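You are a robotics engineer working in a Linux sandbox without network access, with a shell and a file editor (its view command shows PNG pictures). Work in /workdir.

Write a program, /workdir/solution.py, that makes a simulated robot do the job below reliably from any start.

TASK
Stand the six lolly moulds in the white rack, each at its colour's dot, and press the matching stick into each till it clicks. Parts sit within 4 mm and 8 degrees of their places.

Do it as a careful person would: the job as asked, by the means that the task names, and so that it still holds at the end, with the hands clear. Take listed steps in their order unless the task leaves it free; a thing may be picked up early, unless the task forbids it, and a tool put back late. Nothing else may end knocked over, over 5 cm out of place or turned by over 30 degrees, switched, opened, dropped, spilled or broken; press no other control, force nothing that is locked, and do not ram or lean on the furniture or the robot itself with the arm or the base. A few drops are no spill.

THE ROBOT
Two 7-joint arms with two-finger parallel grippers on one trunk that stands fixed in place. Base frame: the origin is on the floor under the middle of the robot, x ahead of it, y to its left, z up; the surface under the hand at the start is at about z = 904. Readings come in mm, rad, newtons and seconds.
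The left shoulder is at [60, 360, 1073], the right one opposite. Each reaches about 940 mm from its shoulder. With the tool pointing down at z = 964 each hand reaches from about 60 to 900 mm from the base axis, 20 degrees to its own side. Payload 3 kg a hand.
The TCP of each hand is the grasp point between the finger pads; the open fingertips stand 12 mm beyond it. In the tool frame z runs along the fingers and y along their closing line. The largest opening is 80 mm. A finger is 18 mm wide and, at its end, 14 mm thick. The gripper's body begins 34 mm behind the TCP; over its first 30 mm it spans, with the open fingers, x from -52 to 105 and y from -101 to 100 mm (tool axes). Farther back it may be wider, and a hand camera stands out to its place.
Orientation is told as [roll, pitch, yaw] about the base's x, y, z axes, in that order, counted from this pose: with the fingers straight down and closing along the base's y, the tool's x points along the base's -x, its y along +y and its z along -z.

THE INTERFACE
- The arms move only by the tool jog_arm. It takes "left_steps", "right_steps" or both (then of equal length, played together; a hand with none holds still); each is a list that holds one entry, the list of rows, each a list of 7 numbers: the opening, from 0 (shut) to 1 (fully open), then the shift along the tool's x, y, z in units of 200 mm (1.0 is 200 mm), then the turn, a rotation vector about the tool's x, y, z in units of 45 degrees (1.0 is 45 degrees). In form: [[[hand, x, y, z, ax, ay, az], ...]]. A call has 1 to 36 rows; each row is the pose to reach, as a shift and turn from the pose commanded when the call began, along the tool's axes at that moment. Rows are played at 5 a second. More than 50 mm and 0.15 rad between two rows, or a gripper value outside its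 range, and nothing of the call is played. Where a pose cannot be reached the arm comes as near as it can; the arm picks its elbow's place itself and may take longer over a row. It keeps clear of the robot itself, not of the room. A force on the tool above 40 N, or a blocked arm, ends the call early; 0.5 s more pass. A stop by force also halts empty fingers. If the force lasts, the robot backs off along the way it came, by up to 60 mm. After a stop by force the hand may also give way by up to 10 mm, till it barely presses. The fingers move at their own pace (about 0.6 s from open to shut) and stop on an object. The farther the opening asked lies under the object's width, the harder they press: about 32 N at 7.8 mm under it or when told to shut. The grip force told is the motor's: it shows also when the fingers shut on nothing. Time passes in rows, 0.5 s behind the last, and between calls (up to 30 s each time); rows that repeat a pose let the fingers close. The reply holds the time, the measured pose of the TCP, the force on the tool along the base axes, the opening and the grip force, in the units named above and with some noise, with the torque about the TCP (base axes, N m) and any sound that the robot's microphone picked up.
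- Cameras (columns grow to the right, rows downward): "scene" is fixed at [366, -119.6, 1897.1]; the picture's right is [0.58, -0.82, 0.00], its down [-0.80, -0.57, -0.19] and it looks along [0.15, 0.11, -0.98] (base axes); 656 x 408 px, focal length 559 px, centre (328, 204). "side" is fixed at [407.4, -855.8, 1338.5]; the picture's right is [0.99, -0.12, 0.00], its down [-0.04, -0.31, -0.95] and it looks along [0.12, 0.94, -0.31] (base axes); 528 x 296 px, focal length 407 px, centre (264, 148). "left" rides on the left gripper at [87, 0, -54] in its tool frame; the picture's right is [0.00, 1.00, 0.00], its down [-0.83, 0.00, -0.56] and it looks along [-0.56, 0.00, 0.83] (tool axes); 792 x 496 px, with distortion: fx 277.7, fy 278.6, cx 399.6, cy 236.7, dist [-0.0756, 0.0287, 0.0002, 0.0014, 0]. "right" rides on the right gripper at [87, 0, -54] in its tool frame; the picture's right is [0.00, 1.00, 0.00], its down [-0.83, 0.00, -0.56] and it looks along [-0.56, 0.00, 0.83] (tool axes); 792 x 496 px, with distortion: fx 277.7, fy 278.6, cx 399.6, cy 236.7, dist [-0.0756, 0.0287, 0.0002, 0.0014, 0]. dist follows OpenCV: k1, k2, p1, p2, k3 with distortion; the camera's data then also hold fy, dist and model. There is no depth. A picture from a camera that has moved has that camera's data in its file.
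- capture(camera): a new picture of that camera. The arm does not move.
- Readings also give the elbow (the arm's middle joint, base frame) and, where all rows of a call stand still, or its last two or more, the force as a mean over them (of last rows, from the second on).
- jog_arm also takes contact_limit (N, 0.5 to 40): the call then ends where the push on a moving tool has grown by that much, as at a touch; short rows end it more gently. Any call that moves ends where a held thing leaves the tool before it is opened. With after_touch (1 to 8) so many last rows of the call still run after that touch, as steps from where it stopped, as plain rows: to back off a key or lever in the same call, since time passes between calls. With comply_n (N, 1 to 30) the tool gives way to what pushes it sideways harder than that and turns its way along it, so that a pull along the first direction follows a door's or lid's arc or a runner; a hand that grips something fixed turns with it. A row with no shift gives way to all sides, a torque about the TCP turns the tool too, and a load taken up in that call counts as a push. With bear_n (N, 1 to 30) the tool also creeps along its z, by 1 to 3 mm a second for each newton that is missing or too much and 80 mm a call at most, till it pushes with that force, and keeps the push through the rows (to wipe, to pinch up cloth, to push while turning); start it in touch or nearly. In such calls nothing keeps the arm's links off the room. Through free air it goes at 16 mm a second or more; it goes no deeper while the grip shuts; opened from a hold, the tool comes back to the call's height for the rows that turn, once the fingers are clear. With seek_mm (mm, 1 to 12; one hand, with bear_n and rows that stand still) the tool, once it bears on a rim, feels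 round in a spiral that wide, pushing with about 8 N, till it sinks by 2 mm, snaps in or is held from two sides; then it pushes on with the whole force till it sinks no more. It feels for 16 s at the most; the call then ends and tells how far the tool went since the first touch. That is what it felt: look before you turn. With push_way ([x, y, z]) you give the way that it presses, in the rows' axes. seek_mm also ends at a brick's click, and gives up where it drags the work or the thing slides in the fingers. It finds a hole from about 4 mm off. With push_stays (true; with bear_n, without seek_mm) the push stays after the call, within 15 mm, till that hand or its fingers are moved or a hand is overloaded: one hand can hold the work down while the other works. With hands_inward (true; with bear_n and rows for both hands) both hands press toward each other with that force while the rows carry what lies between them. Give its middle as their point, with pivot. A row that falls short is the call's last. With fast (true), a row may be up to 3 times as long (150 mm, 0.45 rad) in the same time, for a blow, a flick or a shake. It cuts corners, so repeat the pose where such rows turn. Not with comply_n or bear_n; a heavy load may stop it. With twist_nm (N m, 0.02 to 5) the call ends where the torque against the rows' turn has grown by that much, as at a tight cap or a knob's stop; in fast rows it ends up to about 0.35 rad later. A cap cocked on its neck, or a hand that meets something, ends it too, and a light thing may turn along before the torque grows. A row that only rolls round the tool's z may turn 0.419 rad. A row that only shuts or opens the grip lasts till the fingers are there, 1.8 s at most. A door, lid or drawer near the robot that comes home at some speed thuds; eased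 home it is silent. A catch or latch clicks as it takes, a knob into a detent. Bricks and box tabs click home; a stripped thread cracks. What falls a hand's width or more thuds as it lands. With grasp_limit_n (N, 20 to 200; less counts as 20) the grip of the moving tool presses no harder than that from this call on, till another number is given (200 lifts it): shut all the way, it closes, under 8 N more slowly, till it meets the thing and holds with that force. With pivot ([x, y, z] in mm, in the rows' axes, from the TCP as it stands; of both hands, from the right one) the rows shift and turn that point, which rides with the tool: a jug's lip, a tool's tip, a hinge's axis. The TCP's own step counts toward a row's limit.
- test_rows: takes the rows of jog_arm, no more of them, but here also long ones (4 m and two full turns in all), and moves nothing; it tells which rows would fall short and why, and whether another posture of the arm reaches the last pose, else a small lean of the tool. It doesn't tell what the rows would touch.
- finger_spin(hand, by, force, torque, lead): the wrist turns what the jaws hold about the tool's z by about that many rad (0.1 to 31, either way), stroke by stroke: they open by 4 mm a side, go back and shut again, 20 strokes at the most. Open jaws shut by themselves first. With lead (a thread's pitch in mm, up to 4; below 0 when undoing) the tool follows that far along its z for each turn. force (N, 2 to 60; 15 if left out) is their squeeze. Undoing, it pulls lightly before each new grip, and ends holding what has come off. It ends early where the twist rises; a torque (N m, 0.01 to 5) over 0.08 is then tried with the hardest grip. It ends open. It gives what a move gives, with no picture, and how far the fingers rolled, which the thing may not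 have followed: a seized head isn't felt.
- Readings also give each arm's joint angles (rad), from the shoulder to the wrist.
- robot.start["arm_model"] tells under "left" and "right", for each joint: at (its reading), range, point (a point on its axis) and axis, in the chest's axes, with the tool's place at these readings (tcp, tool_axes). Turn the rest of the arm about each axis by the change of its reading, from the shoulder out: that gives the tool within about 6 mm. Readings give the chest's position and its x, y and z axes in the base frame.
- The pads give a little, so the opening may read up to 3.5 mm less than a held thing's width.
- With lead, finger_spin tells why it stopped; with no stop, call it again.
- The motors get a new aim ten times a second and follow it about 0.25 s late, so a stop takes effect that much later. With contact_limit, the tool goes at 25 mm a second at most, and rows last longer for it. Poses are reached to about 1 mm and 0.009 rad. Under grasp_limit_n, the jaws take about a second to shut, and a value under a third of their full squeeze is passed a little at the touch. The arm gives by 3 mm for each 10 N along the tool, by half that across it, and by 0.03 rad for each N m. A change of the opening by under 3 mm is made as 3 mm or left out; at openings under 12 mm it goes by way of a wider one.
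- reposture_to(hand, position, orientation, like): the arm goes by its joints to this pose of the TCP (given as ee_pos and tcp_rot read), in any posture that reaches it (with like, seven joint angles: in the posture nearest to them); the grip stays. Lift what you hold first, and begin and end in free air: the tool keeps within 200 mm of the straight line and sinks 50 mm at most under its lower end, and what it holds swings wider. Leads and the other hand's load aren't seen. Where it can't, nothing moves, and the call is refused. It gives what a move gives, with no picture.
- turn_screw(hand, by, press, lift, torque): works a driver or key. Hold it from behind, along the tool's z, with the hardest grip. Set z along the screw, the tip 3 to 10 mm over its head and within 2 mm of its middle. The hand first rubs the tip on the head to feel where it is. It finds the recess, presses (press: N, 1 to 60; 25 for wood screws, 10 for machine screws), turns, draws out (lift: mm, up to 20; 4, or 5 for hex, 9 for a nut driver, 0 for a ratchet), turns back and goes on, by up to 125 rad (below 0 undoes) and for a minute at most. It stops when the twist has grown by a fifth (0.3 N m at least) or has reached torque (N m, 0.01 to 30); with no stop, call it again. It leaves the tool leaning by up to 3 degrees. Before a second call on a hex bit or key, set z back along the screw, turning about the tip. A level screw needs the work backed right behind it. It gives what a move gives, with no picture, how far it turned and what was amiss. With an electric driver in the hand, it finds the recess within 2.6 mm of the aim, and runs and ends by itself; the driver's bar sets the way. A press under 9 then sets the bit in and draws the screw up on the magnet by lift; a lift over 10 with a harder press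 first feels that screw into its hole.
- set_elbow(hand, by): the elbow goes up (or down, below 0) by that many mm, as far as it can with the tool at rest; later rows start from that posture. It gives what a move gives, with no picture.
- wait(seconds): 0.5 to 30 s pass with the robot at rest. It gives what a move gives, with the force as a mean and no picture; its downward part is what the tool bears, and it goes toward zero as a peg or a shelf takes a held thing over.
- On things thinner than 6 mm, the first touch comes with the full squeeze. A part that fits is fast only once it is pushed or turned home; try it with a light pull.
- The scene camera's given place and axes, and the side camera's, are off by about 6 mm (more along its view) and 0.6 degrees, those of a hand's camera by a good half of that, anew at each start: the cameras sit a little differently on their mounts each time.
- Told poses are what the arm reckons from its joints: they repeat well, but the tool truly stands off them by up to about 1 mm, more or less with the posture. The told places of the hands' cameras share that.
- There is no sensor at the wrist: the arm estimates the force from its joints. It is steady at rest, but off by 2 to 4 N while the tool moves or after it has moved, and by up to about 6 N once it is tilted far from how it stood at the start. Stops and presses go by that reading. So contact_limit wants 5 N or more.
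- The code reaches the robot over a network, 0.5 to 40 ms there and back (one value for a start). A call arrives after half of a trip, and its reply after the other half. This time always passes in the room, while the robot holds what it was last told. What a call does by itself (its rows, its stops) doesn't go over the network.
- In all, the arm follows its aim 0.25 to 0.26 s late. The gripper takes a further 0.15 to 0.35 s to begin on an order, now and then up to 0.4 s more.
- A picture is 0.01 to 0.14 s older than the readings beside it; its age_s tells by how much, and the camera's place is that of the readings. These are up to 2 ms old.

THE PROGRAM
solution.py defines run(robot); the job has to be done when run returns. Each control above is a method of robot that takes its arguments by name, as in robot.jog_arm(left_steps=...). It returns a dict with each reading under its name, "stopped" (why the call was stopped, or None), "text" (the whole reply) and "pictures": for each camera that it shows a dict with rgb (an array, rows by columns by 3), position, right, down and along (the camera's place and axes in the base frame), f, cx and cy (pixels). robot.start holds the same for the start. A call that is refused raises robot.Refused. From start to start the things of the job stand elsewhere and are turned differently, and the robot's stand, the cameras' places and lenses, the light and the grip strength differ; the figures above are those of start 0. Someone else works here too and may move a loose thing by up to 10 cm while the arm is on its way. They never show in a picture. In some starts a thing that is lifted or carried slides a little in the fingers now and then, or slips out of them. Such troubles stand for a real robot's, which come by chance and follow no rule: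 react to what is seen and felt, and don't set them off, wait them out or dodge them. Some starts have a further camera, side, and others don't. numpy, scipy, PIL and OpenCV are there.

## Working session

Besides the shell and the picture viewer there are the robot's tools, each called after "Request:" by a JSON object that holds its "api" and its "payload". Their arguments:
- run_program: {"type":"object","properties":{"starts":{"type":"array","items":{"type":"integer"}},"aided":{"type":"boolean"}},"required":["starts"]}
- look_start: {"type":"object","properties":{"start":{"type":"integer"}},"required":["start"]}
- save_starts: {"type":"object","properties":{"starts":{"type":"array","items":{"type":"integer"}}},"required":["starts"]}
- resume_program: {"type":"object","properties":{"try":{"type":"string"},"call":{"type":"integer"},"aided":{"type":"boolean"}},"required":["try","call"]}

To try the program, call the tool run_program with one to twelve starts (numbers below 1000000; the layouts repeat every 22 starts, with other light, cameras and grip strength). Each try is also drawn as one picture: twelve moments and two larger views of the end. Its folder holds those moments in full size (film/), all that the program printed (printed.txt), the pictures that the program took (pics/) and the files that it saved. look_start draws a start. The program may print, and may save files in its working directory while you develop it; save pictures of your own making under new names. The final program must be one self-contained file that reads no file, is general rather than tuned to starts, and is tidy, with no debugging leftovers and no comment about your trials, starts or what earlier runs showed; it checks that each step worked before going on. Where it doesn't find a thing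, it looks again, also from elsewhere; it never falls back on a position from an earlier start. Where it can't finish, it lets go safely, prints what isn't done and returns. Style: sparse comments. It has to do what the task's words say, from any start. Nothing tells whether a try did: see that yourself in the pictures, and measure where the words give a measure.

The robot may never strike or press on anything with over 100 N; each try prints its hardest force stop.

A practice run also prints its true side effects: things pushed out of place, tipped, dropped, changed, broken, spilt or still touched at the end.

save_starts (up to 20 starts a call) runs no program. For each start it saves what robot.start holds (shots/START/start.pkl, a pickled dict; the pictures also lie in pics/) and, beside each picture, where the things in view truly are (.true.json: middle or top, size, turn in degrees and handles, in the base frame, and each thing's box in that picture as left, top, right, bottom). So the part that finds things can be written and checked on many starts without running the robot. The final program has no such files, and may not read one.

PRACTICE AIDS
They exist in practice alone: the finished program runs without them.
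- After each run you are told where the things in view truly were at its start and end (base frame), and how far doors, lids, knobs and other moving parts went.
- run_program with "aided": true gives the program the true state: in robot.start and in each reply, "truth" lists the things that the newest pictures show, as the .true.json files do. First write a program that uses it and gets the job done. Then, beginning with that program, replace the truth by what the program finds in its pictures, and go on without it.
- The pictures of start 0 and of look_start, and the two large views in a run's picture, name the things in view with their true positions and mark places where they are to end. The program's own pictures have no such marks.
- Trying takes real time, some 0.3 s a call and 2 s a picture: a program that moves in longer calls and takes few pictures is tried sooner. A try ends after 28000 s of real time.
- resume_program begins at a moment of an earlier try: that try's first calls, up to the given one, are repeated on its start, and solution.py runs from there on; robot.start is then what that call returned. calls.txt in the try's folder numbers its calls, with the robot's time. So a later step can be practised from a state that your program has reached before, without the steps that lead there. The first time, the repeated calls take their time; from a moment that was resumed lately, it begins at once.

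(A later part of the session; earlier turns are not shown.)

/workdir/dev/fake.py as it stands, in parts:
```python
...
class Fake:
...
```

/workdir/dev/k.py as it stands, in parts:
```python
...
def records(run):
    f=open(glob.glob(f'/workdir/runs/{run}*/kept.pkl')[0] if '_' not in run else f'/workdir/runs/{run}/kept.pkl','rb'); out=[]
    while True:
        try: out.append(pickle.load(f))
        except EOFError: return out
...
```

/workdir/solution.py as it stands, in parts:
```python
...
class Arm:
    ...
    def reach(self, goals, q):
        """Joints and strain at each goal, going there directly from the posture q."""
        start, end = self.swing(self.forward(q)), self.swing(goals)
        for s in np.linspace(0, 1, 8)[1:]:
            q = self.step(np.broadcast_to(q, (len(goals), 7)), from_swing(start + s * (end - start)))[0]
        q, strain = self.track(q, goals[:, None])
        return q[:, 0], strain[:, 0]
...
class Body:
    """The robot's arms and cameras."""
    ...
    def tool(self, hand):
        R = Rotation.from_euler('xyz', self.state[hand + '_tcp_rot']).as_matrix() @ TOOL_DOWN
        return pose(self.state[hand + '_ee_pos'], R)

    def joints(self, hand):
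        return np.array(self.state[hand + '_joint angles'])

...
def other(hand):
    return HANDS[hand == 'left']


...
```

View /workdir/v/a.png

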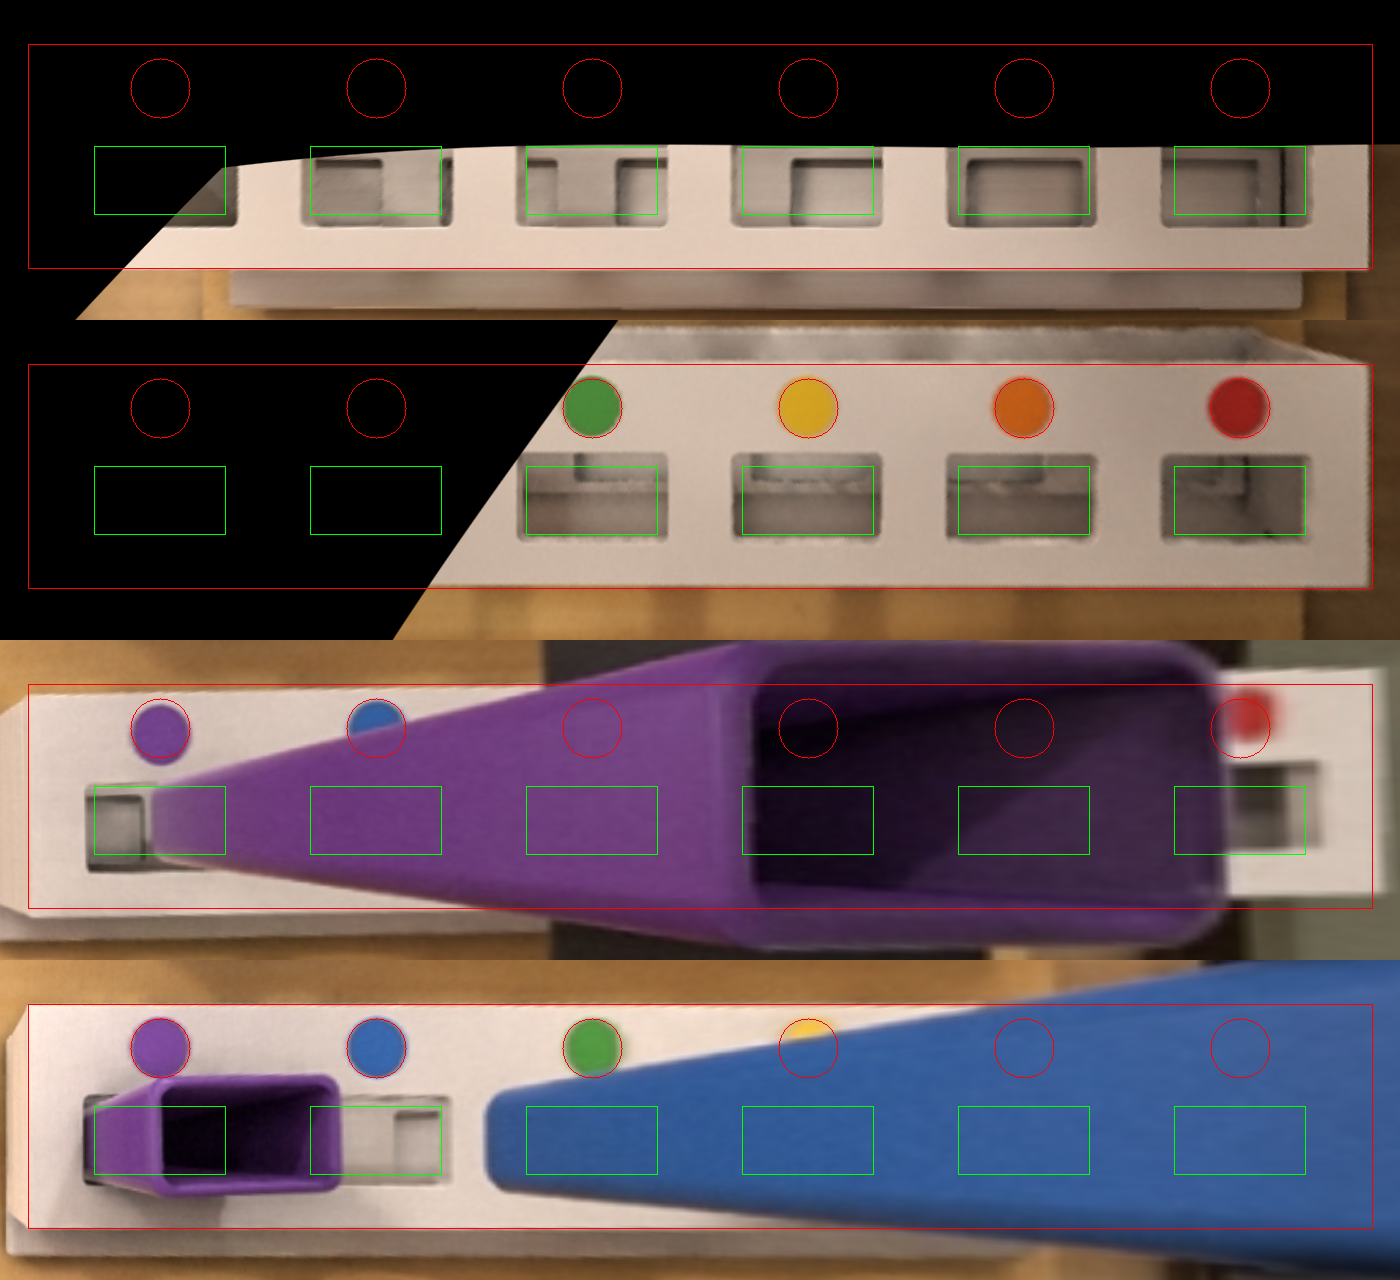

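```bash
cd /workdir && cat runs/011_start0/log.txt | cut -c1-200 | tail -42; grep -v '^      \.' runs/011_start2/log.txt | cut -c1-170 | head -90
```

```text
      . 2.9 r n8 [ 330. -430. 1194.] e[-0.4 -0.5 -0.8] F[-0.2 -0.8  0.1] g80.0  
      . 6.2 l n14 [ 664.   93. 1116.] e[0.  0.  0.4] F[ 1.3 -0.2  0.7] g80.0  
      . 9.6 l n14 [ 698.   35. 1109.] e[-0.1 -0.5  0.1] F[-0.7  0.3  0.4] g80.0  
      . 12.0 l n9 [ 578.   50. 1119.] e[-0.2  0.5 -0.5] F[-0.7  0.3  0.8] g80.0  
      . 14.4 l n9 [ 414.   75. 1154.] e[ 0.1  0.  -0.5] F[ 0.1 -0.7  1.4] g80.0  
      . 17.1 l n10 [ 330.  430. 1194.] e[-0.6  0.2 -0.2] F[0.3 0.1 0.6] g80.0  
      . 19.3 r n8 [ 414. -185. 1154.] e[ 0.2  0.8 -0.2] F[ 0.3 -0.9 -1.9] g80.0  
      . 21.7 r n9 [ 578. -160. 1119.] e[ 0.5 -0.1  0.7] F[-0.8 -1.2 -1. ] g80.0  
      . 24.1 r n9 [ 698. -145. 1109.] e[-0.3  1.7  0.9] F[-0.2 -0.6 -0.5] g80.0  
      . 27.4 r n14 [ 664. -203. 1116.] e[ 0.  -0.4 -0.1] F[-0.5 -0.7 -0.7] g80.0  
27 survey [603.6 -44.7 913.8] []
27 pressing? yellow mould 5.3 8.1
      . 60.8 r n14 [ 330. -430. 1194.] e[0.  0.2 0.6] F[-0.4 -0.4 -0.1] g80.0  
      . 66.5 l n25 [779.  70. 956.] e[-0.3  0.7 -2.2] F[-0.7 -0.8  0.4] g51.0  
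66 take yellow mould left cost 5.3 tilt 2 yaw -167 [  0.   -8.5 -28. ] w 39.0 op 51
66 moved? purple mould 0.004587361841908832 43
66 TROUBLE the purple mould has moved
      . 67.5 l n1 [779.  70. 954.] e[-0.1  0.3  0.1] F[0.5 0.1 0.6] g59.0  
      . 68.8 l n4 [779.  70. 989.] e[0.2 0.2 0.3] F[-1.6  0.7 -0.5] g59.0  
      . 72.1 l n13 [ 638.   96. 1116.] e[-0.4  0.2 -0. ] F[-0.2 -0.3  0.4] g80.0  
      . 75.5 l n14 [ 699.   64. 1109.] e[ 0.2 -0.3  0.3] F[0.  0.6 1.1] g80.0  
      . 77.7 l n8 [ 554.   49. 1119.] e[ 0.4 -0.2  0. ] F[0.1 0.4 0.3] g80.0  
      . 79.9 l n8 [ 414.   73. 1154.] e[-0.4  0.4 -0.4] F[-0.3 -0.6  1.4] g80.0  
79 TROUBLE the left hand has no free way back
      . 80.7 l n1 [ 414.   74. 1154.] e[0.4 0.2 0.1] F[-0.1 -0.1  1.8] g80.0  
      . 82.0 l n4 [ 414.   74. 1188.] e[0.6 0.3 0.5] F[-1.  -1.8  1.6] g80.0  
      . 85.7 l n15 [ 658.   93. 1116.] e[0.8 0.1 0.2] F[-0.2  0.8 -0.1] g80.0  
      . 88.7 l n12 [ 682.   39. 1109.] e[ 0.2 -0.8  0.4] F[-0.3  0.6  0.6] g80.0  
      . 91.5 l n11 [ 582.   60. 1119.] e[ 0.8  0.6 -0.2] F[-0.4  0.1 -0.2] g80.0  
      . 93.9 l n9 [ 412.   97. 1154.] e[-0.9 -1.3 -0. ] F[ 0.8 -0.7  1.3] g80.0  
93 TROUBLE the left hand has no free way back
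      . 94.7 l n1 [ 412.   95. 1154.] e[0.3 0.3 0. ] F[-0.3 -0.8  1.7] g80.0  
      . 96.0 l n4 [ 412.   95. 1189.] e[0.  0.7 0.5] F[-0.6 -1.   1.3] g80.0  
      . 99.7 l n15 [ 671.   94. 1116.] e[ 0.3  1.5 -0.3] F[0.4 0.5 1.6] g80.0  
      . 102.7 l n12 [ 687.   37. 1109.] e[ 0.7 -1.1  0.4] F[ 1.1  0.4 -0.3] g80.0  
      . 105.0 l n9 [ 587.   41. 1119.] e[0.4 0.3 0. ] F[-0.7  0.3  0.9] g80.0  
      . 107.4 l n9 [ 394.   75. 1154.] e[-0.1 -0.3  0.2] F[-1.2 -0.1  2.2] g80.0  
107 TROUBLE the left hand has no free way back
27 survey [603.6 -45.5 914.9] []
27 pressing? red stick 12.7 15.3
64 take red stick left cost 12.7 tilt 16 yaw -176 [ 12.  -21.5   5.3] w 3.9 op 16
64   hover 0.67 80 [ 1.5  1.  -0.2  0.   0.1  0.9]
        true err [1.  0.1 1.2] tilt 102/102
67   gap 3.9
70   hand 0.77 119 [-3.5  0.3  0.4 -0.6 -2.4  0.1]
        true err [-0.8  0.6 -0.4] tilt 101/101
76   put stop cost 10.1 tilt 17 yaw -101 [ 299.6 -145.5  920.5]
76   hand 0.70 123 [-0.2  0.1  0.4 -0.2 -0.3 -0.2]
        true err [ 0.3 -0.6 -0.2] tilt 102/102
78   lowered -1.2 [-0.8, 1.7, 1.4]
81 pressing? orange stick 13.3 15.9
93 take orange stick right cost 13.3 tilt 10 yaw 57 [ 12.  -20.5   5.3] w 3.9 op 17
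93   hover 0.76 75 [ 0.5 -1.7 -0.1 -0.  -0.   0.4]
        true err [ 0.1 -2.4  0.9] tilt 102/102
100   gap 3.9
103   hand 0.74 158 [-0.8 -0.4  1.7  0.5 -2.9 -0.4]
        true err [ 0.3 -1.  -1.3] tilt 100/100
107   put stop cost 5.6 tilt 12 yaw 59 [329.6  14.5 920.5]
107   hand 0.76 158 [-0.3  0.   0.4 -0.1 -1.2  0. ]
        true err [ 0.9 -0.8  0.1] tilt 102/102
110   lowered -0.8 [1.8, 2.5, 2.2]
112 pressing? green stick 9.1 10.6
121 take blue mould right cost 0.0 tilt 0 yaw 90 [ 0.  0. 30.] w 23.0 op 35
121   hover 0.76 57 [-0.5  0.  -0.2 -0.1 -0.   0.7]
        true err [-0.7 -0.5  0.4] tilt 0/0
124   gap 22.1
127   hand 0.72 102 [-1.   0.3  1.2 -0.4 -1.7 -0. ]
        true err [-0.1  0.5  0.2] tilt 2/0
129   put goal cost 0.0 tilt 2 yaw 90 [ 603.  -126.7  961.9]
129   hand 0.74 103 [ 0.2 -0.1 -0.1  0.1  0.6 -0. ]
        true err [-0.9  0.3 -0.1] tilt 1/2
133   lowered -1.2 [1.8, 1.7, 0.1]
143 take yellow mould left cost 0.2 tilt 15 yaw -90 [ 0.  0. 30.] w 23.0 op 35
143   hover 0.72 63 [-0.2  0.5  0.2 -0.   0.1  0.5]
        true err [-0.6  0.4  0.9] tilt 0/0
147   gap 22.1
149   hand 0.59 78 [-0.6  0.5  1.6 -0.8 -0.   0.1]
149   wide 0.61 85 [-1.7  0.3  2.4 -0.4  1.   1.3]
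        true err [ 0.8  0.3 -0.7] tilt 1/0
151   put goal cost 0.1 tilt 15 yaw -90 [603.1 -19.  961.9]
151   hand 0.43 78 [-1.4 -0.4 -0.   0.5 -1.8 -0. ]
151   wide 0.59 69 [-5.1 -0.2 -0.3  0.1 -9.2 -0.1]
        true err [ 0.7 -4.8 -2. ] tilt 9/1
153   put goal cost 0.2 tilt 24 yaw -90 [603.3 -18.3 961.9]
153   hand 0.62 69 [ 0.5 -0.2  0.1  0.1  1.3  0.1]
        true err [ 0.3 -4.1 -2.7] tilt 1/10
155   lowered 39.5 [2.0, -1.2, 0.3]
155   too early
158   put goal cost 0.2 tilt 23 yaw -90 [603.5 -18.5 961.9]
158   hand 0.60 69 [ 0.  0.  0.  0. -0. -0.]
        true err [ 0.3 -4.4 -3.1] tilt 0/8
161   lowered 39.7 [1.2, 0.5, 0.3]
161   too early
170   put stop cost 3.2 tilt 23 yaw 0 [389.6 -85.5 944.7]
170   hand 0.84 80 [ 5.2 -0.3 -1.   0.5  7.8  0.1]
        true err [-0.2  0.5  0.6] tilt 8/8
173   lowered -0.3 [-0.3, 0.7, 0.4]
180 take yellow mould left cost 0.0 tilt 0 yaw -0 [ 0.  0. 30.] w 23.0 op 35
180   hover 0.87 83 [-0.3 -0.  -0.1 -0.1 -0.7  0.2]
        true err [-0.7  0.5  0.6] tilt 1/0
184   gap 22.1
185   hand 0.14 89 [-0.9 -0.1 -0.   0.2 -1.1 -0.1]
185   wide 0.64 66 [-23.    0.6  30.2  -0.7  11.    0.2]
        true err [-1.1 -1.2  4.8] tilt 10/49
186 TROUBLE the left hand did not arrive: stopped in row 1 (left hand): the held thing left the tool; the commanded pose is now the measured one
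200 TROUBLE the left hand has no free way back
214 TROUBLE the left hand has no free way back
230 TROUBLE the left hand has no free way back
```

```bash
cd /workdir && grep -v '^      \.' runs/011_start10/log.txt | cut -c1-120 | awk '/true err/{printf " | %s", $0; next}{printf "\n%s", $0}' | sed 's/  */ /g' | head -130
```

```text
27 survey [654. -95.2 914.5] []
27 pressing? orange stick 10.5 11.3
27 pressing? yellow stick inf 2.6
27 pressing? green stick inf 3.7
59 take blue mould right cost 0.1 tilt 0 yaw 89 [ 0. 0. 30.] w 23.0 op 35
59 hover 0.75 56 [ 1.1 0.3 -0.2 -0.1 -0. 1.2] | true err [0.9 0.9 0.2] tilt 0/0
62 gap 22.0
65 hand 0.74 92 [-3.8 0.3 1.8 -0.3 -5.3 -0. ] | true err [ 0.4 3.8 -0.9] tilt 5/0
67 put goal cost 0.0 tilt 5 yaw 90 [ 654.8 -176.5 961.5]
67 hand 0.76 93 [ 0.8 -0. -0.4 -0. 0.8 -0.1] | true err [ 0.4 2.2 -0.5] tilt 1/5
69 lowered 43.0 [0.3, 1.0, 0.4]
69 too early
72 put goal cost 0.0 tilt 4 yaw 90 [ 655. -175.9 961.5]
72 hand 0.76 93 [-0. -0. 0. 0. 0. -0.] | true err [ 1.1 2.5 -0.7] tilt 0/4
74 lowered 42.8 [1.5, 2.1, 2.3]
74 too early
77 put goal cost 0.0 tilt 4 yaw 90 [ 655.5 -175.6 961.5]
77 hand 0.74 94 [ 0. 0. -0. 0. 0.3 -0.1] | true err [ 1.2 2.4 -0.1] tilt 0/4
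80 lowered 42.7 [1.0, 1.5, 2.1]
80 too early
88 put stop cost 3.0 tilt 4 yaw 130 [349.1 83.3 944.4]
88 hand 0.72 90 [-2.3 0.1 1.2 -0. -2.3 0.1] | true err [-2. 4.5 -1.9] tilt 2/4
91 lowered -0.8 [-1.1, 0.9, 1.0]
98 take blue mould right cost 0.0 tilt 0 yaw 130 [ 0. 0. 30.] w 23.0 op 35
98 hover 0.50 84 [0.6 0.3 0.1 0.5 0. 0.4] | true err [-5.3 7.6 0.5] tilt 0/0
101 gap 22.0
103 hand 0.55 94 [ 2.3 0.5 2.5 -0.6 -3.7 0.3]
103 wide 0.69 92 [ 2.5 0.4 2.1 -0.5 -7.1 0.6] | true err [-3.4 5.3 -2.1] tilt 7/0
107 put goal cost 0.0 tilt 7 yaw 91 [ 655. -175.8 961.5]
107 hand 0.67 99 [ 3.6 -0.2 -1.7 0.2 3.8 -0.2] | true err [ 0.8 2.9 -0.8] tilt 4/8
109 lowered 42.6 [-0.9, 1.0, 0.8]
109 too early
112 put goal cost 0.0 tilt 3 yaw 91 [ 655.3 -175.7 961.5]
112 hand 0.66 102 [ 0.2 -0. -0.1 0.1 -0.1 -0.1] | true err [ 1.2 2.9 -0.6] tilt 0/4
114 lowered 42.3 [0.2, 1.2, 1.8]
114 too early
117 put goal cost 0.0 tilt 3 yaw 91 [ 655.5 -175.6 961.5]
117 hand 0.66 100 [-0.1 0. 0. -0.1 -0.3 -0.1] | true err [ 0.7 3.7 -0.3] tilt 1/4
119 lowered 42.9 [-0.2, 0.9, 0.3]
119 too early
128 put stop cost 3.0 tilt 4 yaw 131 [349.1 83.3 944.4]
128 hand 0.66 95 [-2.1 -0. 1.2 -0. -2.5 -0. ] | true err [-2.9 4.5 -1.8] tilt 2/4
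130 lowered -1.2 [-0.4, 2.3, 0.4]
138 take blue mould right cost 0.0 tilt 0 yaw 130 [ 0. 0. 30.] w 23.0 op 35
138 hover 0.49 84 [ 1.6 -0. 0. 0.4 0.1 0.5] | true err [-5.3 8.3 0.4] tilt 0/0
141 gap 22.0
143 hand 0.53 93 [ 1.9 0.4 3.2 -0.5 -4.2 0.3]
143 wide 0.68 92 [ 2.5 0.4 2.7 -0.5 -7.4 0.8] | true err [-4.2 6. -2.2] tilt 8/0
147 put goal cost 0.0 tilt 7 yaw 91 [ 655.3 -175.8 961.5]
147 hand 0.65 99 [ 3.7 -0.2 -1.8 0.2 3.7 -0.1] | true err [ 1.7 3.7 -0.8] tilt 3/7
149 lowered 42.7 [0.7, 1.1, 1.8]
149 too early
151 put goal cost 0.0 tilt 4 yaw 91 [ 655.4 -175.7 961.5]
151 hand 0.65 100 [ 0.5 -0.1 -0.1 0.1 0.7 -0.1] | true err [ 1.5 2.8 -0.3] tilt 1/4
154 lowered 42.7 [0.5, 1.2, 0.7]
154 too early
157 put goal cost 0.0 tilt 3 yaw 91 [ 655.3 -175.9 961.5]
157 hand 0.65 100 [ 0.4 -0. -0.2 -0. 0.7 -0.1] | true err [ 0.8 3.3 -0.7] tilt 1/4
159 lowered 43.1 [0.1, 0.7, 1.6]
159 too early
168 put stop cost 3.0 tilt 2 yaw 101 [349.1 83.3 944.4]
168 hand 0.63 99 [-1. -0.3 0.4 0.4 -1.5 -0.2] | true err [ 0. 4.1 -0.6] tilt 1/3
170 lowered -0.3 [0.2, -0.5, 0.7]
177 take blue mould right cost 0.0 tilt 0 yaw 100 [ 0. 0. 30.] w 23.0 op 35
177 hover 0.51 84 [-0.6 0.4 0.1 0.5 -0.2 0.6] | true err [-0.5 7.7 0.4] tilt 1/0
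181 gap 21.8
182 hand 0.63 97 [ 3.5 -0.2 1.1 0.4 -1.3 0. ] | true err [ 0.5 4.2 -1.1] tilt 2/0
186 put goal cost 0.0 tilt 1 yaw 90 [ 655.3 -175.6 961.5]
186 hand 0.66 100 [ 1. 0.1 -0.7 -0.2 -1.3 -0.1] | true err [ 1.6 3.7 -0.2] tilt 1/2
189 lowered 42.8 [0.5, 2.5, 0.4]
189 too early
191 put goal cost 0.0 tilt 3 yaw 90 [ 655.5 -175.7 961.5]
191 hand 0.66 98 [-0.1 0. 0.1 -0.1 -0.8 -0.1] | true err [ 1.1 3.6 -0.4] tilt 1/3
194 lowered 42.9 [-0.9, 0.8, 0.4]
194 too early
196 put goal cost 0.0 tilt 3 yaw 90 [ 655.2 -175.8 961.5]
196 hand 0.66 99 [ 0.4 -0. -0.1 0. 0.5 -0.2] | true err [ 1.3 3.1 -0.9] tilt 0/4
199 lowered 43.0 [0.6, 1.8, 1.0]
199 too early
208 put stop cost 3.0 tilt 3 yaw 130 [349.1 83.3 944.4]
208 hand 0.66 93 [-2.6 0. 1.2 -0. -3.5 -0. ] | true err [-2.6 4.4 -2.2] tilt 4/3
211 lowered -0.9 [-1.1, 0.6, 2.4]
218 take blue mould right cost 0.0 tilt 0 yaw 130 [ 0. 0. 30.] w 23.0 op 35
218 hover 0.49 83 [ 1.1 -1.5 0.1 0.1 0.3 -0.4] | true err [-4.7 7.8 0.4] tilt 0/0
222 gap 22.0
223 hand 0.57 95 [ 2.3 -0.1 2. 0. -3.1 -0. ]
223 wide 0.68 95 [ 3.4 -0.3 1.3 0.4 -6.3 0.7] | true err [-3.4 5.4 -1.8] tilt 7/0
227 put goal cost 0.0 tilt 6 yaw 91 [ 655.5 -175.7 961.5]
227 hand 0.65 102 [ 3.1 -0.1 -1.5 0.1 2.9 -0.2] | true err [ 0.4 3.5 -1. ] tilt 3/7
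230 lowered 42.4 [-0.2, 0.6, 1.5]
230 too early
232 put goal cost 0.0 tilt 3 yaw 91 [ 655. -175.8 961.5]
232 hand 0.67 101 [ 0.6 -0. -0.2 0. 0.8 -0. ] | true err [ 1.3 2.8 -0.2] tilt 1/4
235 lowered 43.1 [-0.7, 0.5, -0.6]
235 too early
237 put goal cost 0.0 tilt 3 yaw 91 [ 655.2 -175.5 961.5]
237 hand 0.63 104 [ 0.8 -0. -0.5 0.1 1.4 -0. ] | true err [0.7 2.6 0.2] tilt 1/4
239 lowered 43.7 [-0.1, 1.0, 1.3]
239 too early
248 put stop cost 3.0 tilt 1 yaw 161 [349.1 83.3 944.4]
248 hand 0.54 94 [-4.9 0.4 2.4 -0.6 -5.1 0.3]
248 wide 0.65 92 [-7. 0.2 3.3 -0.4 -7.4 1. ] | true err [-8.1 3.7 -3.3] tilt 7/2
250 lowered -3.0 [-1.0, 0.7, 0.8]
257 take blue mould right cost 0.0 tilt 0 yaw 160 [ 0. 0. 30.] w 23.0 op 35
257 hover 0.52 85 [ 5.2 -1.7 0.1 0.7 -0. 1.7] | true err [-9.6 4.5 0.5] tilt 1/0
260 gap 22.0
262 hand 0.54 91 [ 0.5 0.6 3.8 -0.8 -5.3 0.3]
262 wide 0.62 90 [ 0.7 0.7 3.5 -0.8 -7.7 0.3] | true err [-7.7 2.7 -3.4] tilt 8/0
266 put goal cost 0.0 tilt 8 yaw 91 [ 655.2 -175.8 961.5]
266 hand 0.65 99 [ 5.9 -0.2 -2.6 0.2 4.9 -0.4] | true err [ 1.4 3.4 -0.4] tilt 5/9
269 lowered 42.7 [-0.3, 0.4, 1.4]
269 too early
271 put goal cost 0.0 tilt 3 yaw 90 [ 655.4 -175.6 961.5]
271 hand 0.66 101 [ 0.2 0. -0.1 -0.1 -0.4 -0.1] | true err [ 1.2 3.4 -1. ] tilt 1/3
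273 lowered 42.6 [0.6, 0.9, 0.2]
273 too early
276 put goal cost 0.0 tilt 3 yaw 90 [ 655.3 -175.6 961.5]
276 hand 0.68 100 [ 0.1 -0. -0.1 0. -0. -0.1] | true err [ 1.3 3.1 -0.8] tilt 0/4
278 lowered 42.8 [0.1, 1.5, 1.6]
278 too early
287 put stop cost 3.0 tilt 3 yaw 100 [349.1 83.3 944.4]
287 hand 0.63 100 [-0.3 -0.2 0.2 0.3 0. -0.1] | true err [ 0.3 4. -1.1] tilt 1/3
290 lowered -0.2 [-1.4, -0.1, -0.6]
298 take blue mould right cost 0.0 tilt 0 yaw 100 [ 0. 0. 30.] w 23.0 op 35
298 hover 0.51 84 [ 0.2 1.7 0.1 0.5 -0.1 -0.1] | true err [-0.7 8. 0.4] tilt 1/0
302 gap 22.0
303 hand 0.55 99 [ 4.2 -0.2 1.4 0.5 -0.1 0.1]
303 wide 0.68 95 [ 4.2 -0.4 1.3 0.5 -4. -0. ] | true err [ 0.3 4.6 -1.1] tilt 4/0
307 put goal cost 0.0 tilt 4 yaw 90 [ 655.3 -175.7 961.5]
```

```bash
cd /workdir && cat > dev/t_j.py <<'EOF'
import sys; sys.path.insert(0,'/workdir/dev')
from k import *
import fake
np.set_printoptions(precision=2)
for run in sys.argv[1:]:
    b=Body(fake.Fake(int(run.split('start')[1])%22)); print(run, b.arms['left'].low,b.arms['left'].high,b.arms['left'].rest)
    for r in records(run):
        if r['kind']=='hover':
            b.state=r['state']; h=r['views'][0]['name']; a=b.arms[h]
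            print(int(r['time']),h[0],b.joints(h),'ideal',a.reach(b.tool(h)[None],a.rest)[0][0][[0,2,4]], 'other',b.joints(other(h))[[0,2,4]])
EOF
python3 dev/t_j.py 011_start0 011_start2 011_start13; python3 dev/t_j.py 011_start10 | awk 'NR%3==0'; grep -n "reposture" -A3 runs/007_start5/solution.py | head -20
```

```text
011_start0 [-2.86 -1.73 -2.86  0.1  -2.86 -0.58 -3.65] [2.86 1.73 2.86 3.04 2.86 3.12 2.08] [-0.09 -0.91 -0.11  2.51 -0.08  1.54 -0.15]
011_start2 [-2.86 -1.73 -2.86  0.1  -2.86 -0.58 -3.65] [2.86 1.73 2.86 3.04 2.86 3.12 2.08] [-0.09 -0.91 -0.11  2.51 -0.08  1.54 -0.15]
64 l [ 1.22  0.55 -0.62  1.62  0.64  1.16 -2.69] ideal [ 0.74 -0.03  0.33] other [-0.59  0.21  0.17]
93 r [-1.45 -0.63  2.1   1.55  0.39  1.23 -0.36] ideal [ 0.38  0.64 -0.47] other [ 0.85 -0.59 -0.57]
121 r [-0.04  0.84  0.85  1.19 -0.61  1.37 -0.81] ideal [ 0.38  0.15 -0.1 ] other [ 0.85 -0.59 -0.57]
143 l [ 1.01  0.79 -0.84  1.28  0.31  1.38 -1.34] ideal [ 0.34  0.16 -0.34] other [-0.92  0.41  0.34]
180 l [ 2.15  0.26 -1.26  2.11  0.29  0.98  0.73] ideal [ 0.02  0.93 -0.13] other [-0.92  0.41  0.34]
011_start13 [-2.86 -1.73 -2.86  0.1  -2.86 -0.58 -3.65] [2.86 1.73 2.86 3.04 2.86 3.12 2.08] [-0.09 -0.91 -0.11  2.51 -0.08  1.54 -0.15]
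59 r [ 0.36  0.95  0.48  1.18 -0.42  0.36 -0.6 ] ideal [0.57 0.18 0.08] other [ 0.42 -0.41 -0.35]
85 r [-0.07  0.34  1.13  2.01 -0.36  1.02 -0.51] ideal [ 0.56  0.45 -0.09] other [ 0.42 -0.41 -0.35]
107 l [ 0.73  0.76 -0.63  1.23  0.7   1.26 -1.5 ] ideal [ 0.32 -0.01  0.27] other [-0.67  0.27  0.21]
153 r [-0.51 -0.46  1.3   2.32  0.53  1.03 -0.59] ideal [0.39 0.45 0.07] other [ 0.36 -0.38 -0.31]
192 r [-1.55  0.08  2.4   2.29 -0.07  0.91 -0.11] ideal [0.37 0.48 0.03] other [ 0.95 -0.62 -0.61]
237 r [-1.39 -0.21  2.34  2.03  0.18  0.97 -2.99] ideal [ 1.08 -0.1   0.01] other [ 0.94 -0.62 -0.61]
264 r [-2.34 -1.02  2.33  0.85  0.92  1.43 -1.38] ideal [0.39 0.1  0.16] other [ 0.94 -0.62 -0.61]
288 l [ 0.85  0.93 -0.82  1.08  1.18  1.32  1.6 ] ideal [0.19 0.36 0.26] other [-1.03  0.47  0.4 ]
341 l [ 1.49 -0.21 -0.72  2.43  0.16  0.81  1.72] ideal [-0.13  0.87  0.57] other [-1.03  0.46  0.4 ]
98 r [ 0.22  0.02  0.77  2.21 -0.01  0.93 -1.26] ideal [ 0.73  0.26 -0.  ] other [ 0.37 -0.39 -0.32]
218 r [ 0.34  0.02  0.65  2.2  -0.02  0.93 -1.27] ideal [ 0.73  0.26 -0.01] other [ 0.37 -0.38 -0.32]
340 r [ 0.35  0.01  0.65  2.21 -0.01  0.92 -1.28] ideal [ 0.74  0.26 -0.  ] other [ 0.36 -0.38 -0.32]
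466 r [ 0.09 -0.04  0.68  2.26  0.03  0.91 -3.09] ideal [ 1.15 -0.37 -0.02] other [ 0.36 -0.38 -0.32]
598 r [-0.72 -0.32  1.45  2.25  0.39  0.97 -1.25] ideal [0.57 0.21 0.01] other [ 0.88 -0.6  -0.58]
716 r [-0.57 -0.14  1.33  2.26  0.18  0.92 -1.62] ideal [0.72 0.07 0.01] other [ 0.87 -0.6  -0.58]
869 r [-1.54 -0.18  2.4   2.06  0.14  0.96 -1.47] ideal [ 0.68  0.22 -0.04] other [ 1.06 -0.63 -0.67]
1003 r [-1.33 -0.23  2.17  2.04  0.24  0.98  1.06] ideal [-0.05  0.97 -0.23] other [ 0.96 -0.62 -0.62]
63:                try: b.last=robot.reposture_to(hand=h,position=p,orientation=o,like=like.tolist()); rec(h,'rep')
64-                except robot.Refused as e: print('refused',e)
65-                print('rep',np.round(like,2),b.last[h+'_joint angles'],b.last[h+'_ee_pos'],b.last[h+'_tcp_rot'],b.last['time'],time.time()-t0,b.last['stopped'],b.last['text'][-150:])
66-        b.move(h,[300,s*450,1200],ori()); rec(h,'jog')
```

```bash
cd /workdir && grep -n "capture" runs/011_start0/calls.txt | head -12 | tail -4; ls runs/011_start0/pics | grep png | head -16 | tr '\n' ' '; grep capture runs/011_start13/calls.txt | awk '$2>340 && $2<356'; grep capture runs/011_start10/calls.txt | awk '($2>805 && $2<809)||($2>1037)||($2>881&&$2<884)'
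```

```text
19:19 27.5 s capture
22:22 66.5 s capture
26:26 72.1 s capture
28:28 75.5 s capture
000_left.png 000_right.png 000_scene.png 000_side.png 004_left.png 006_left.png 009_left.png 011_left.png 014_scene.png 016_right.png 018_right.png 021_right.png 023_right.png 028_left.png 033_left.png 035_left.png 164 341.5 s capture
168 346.4 s capture
170 353.8 s capture
439 807.9 s capture
473 882.0 s capture
548 1038.6 s capture
```

View /workdir/runs/011_start0/pics/028_left.png

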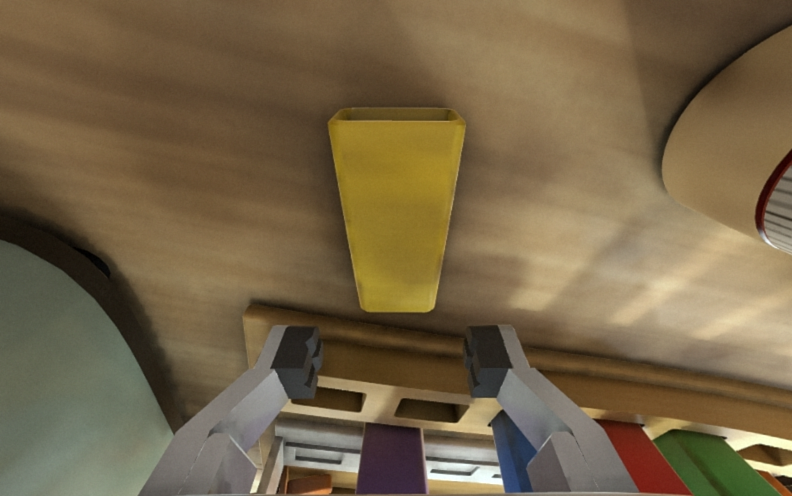

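```bash
cd /workdir && n=$(grep capture runs/011_start13/calls.txt | awk '$2<354' | wc -l); f=$(ls runs/011_start13/pics/*.png | grep -v /000_ | sed -n ${n}p); echo $f; python3 - <<EOF
import cv2,glob,numpy as np
fs=['$f']
L=[f for f in sorted(glob.glob('runs/011_start10/pics/*.png'),key=lambda f:int(f.split('/')[-1].split('_')[0])) if '/000_' not in f]
C=[l.split() for l in open('runs/011_start10/calls.txt') if 'capture' in l]
print(len(L),len(C))
for t in ('807.9','882.0','1038.6'):
    i=[c[1] for c in C].index(t)
    if i<len(L): fs.append(L[i])
print(fs)
ims=[cv2.imread(f) for f in fs]+[np.zeros((496,792,3),np.uint8)]*3
cv2.imwrite('v/a.png',np.vstack([np.hstack(ims[:2]),np.hstack(ims[2:4])]))
EOF
```

```text
runs/011_start13/pics/199_left.png
159 159
['runs/011_start13/pics/199_left.png', 'runs/011_start10/pics/486_right.png', 'runs/011_start10/pics/521_right.png', 'runs/011_start10/pics/599_right.png']
```

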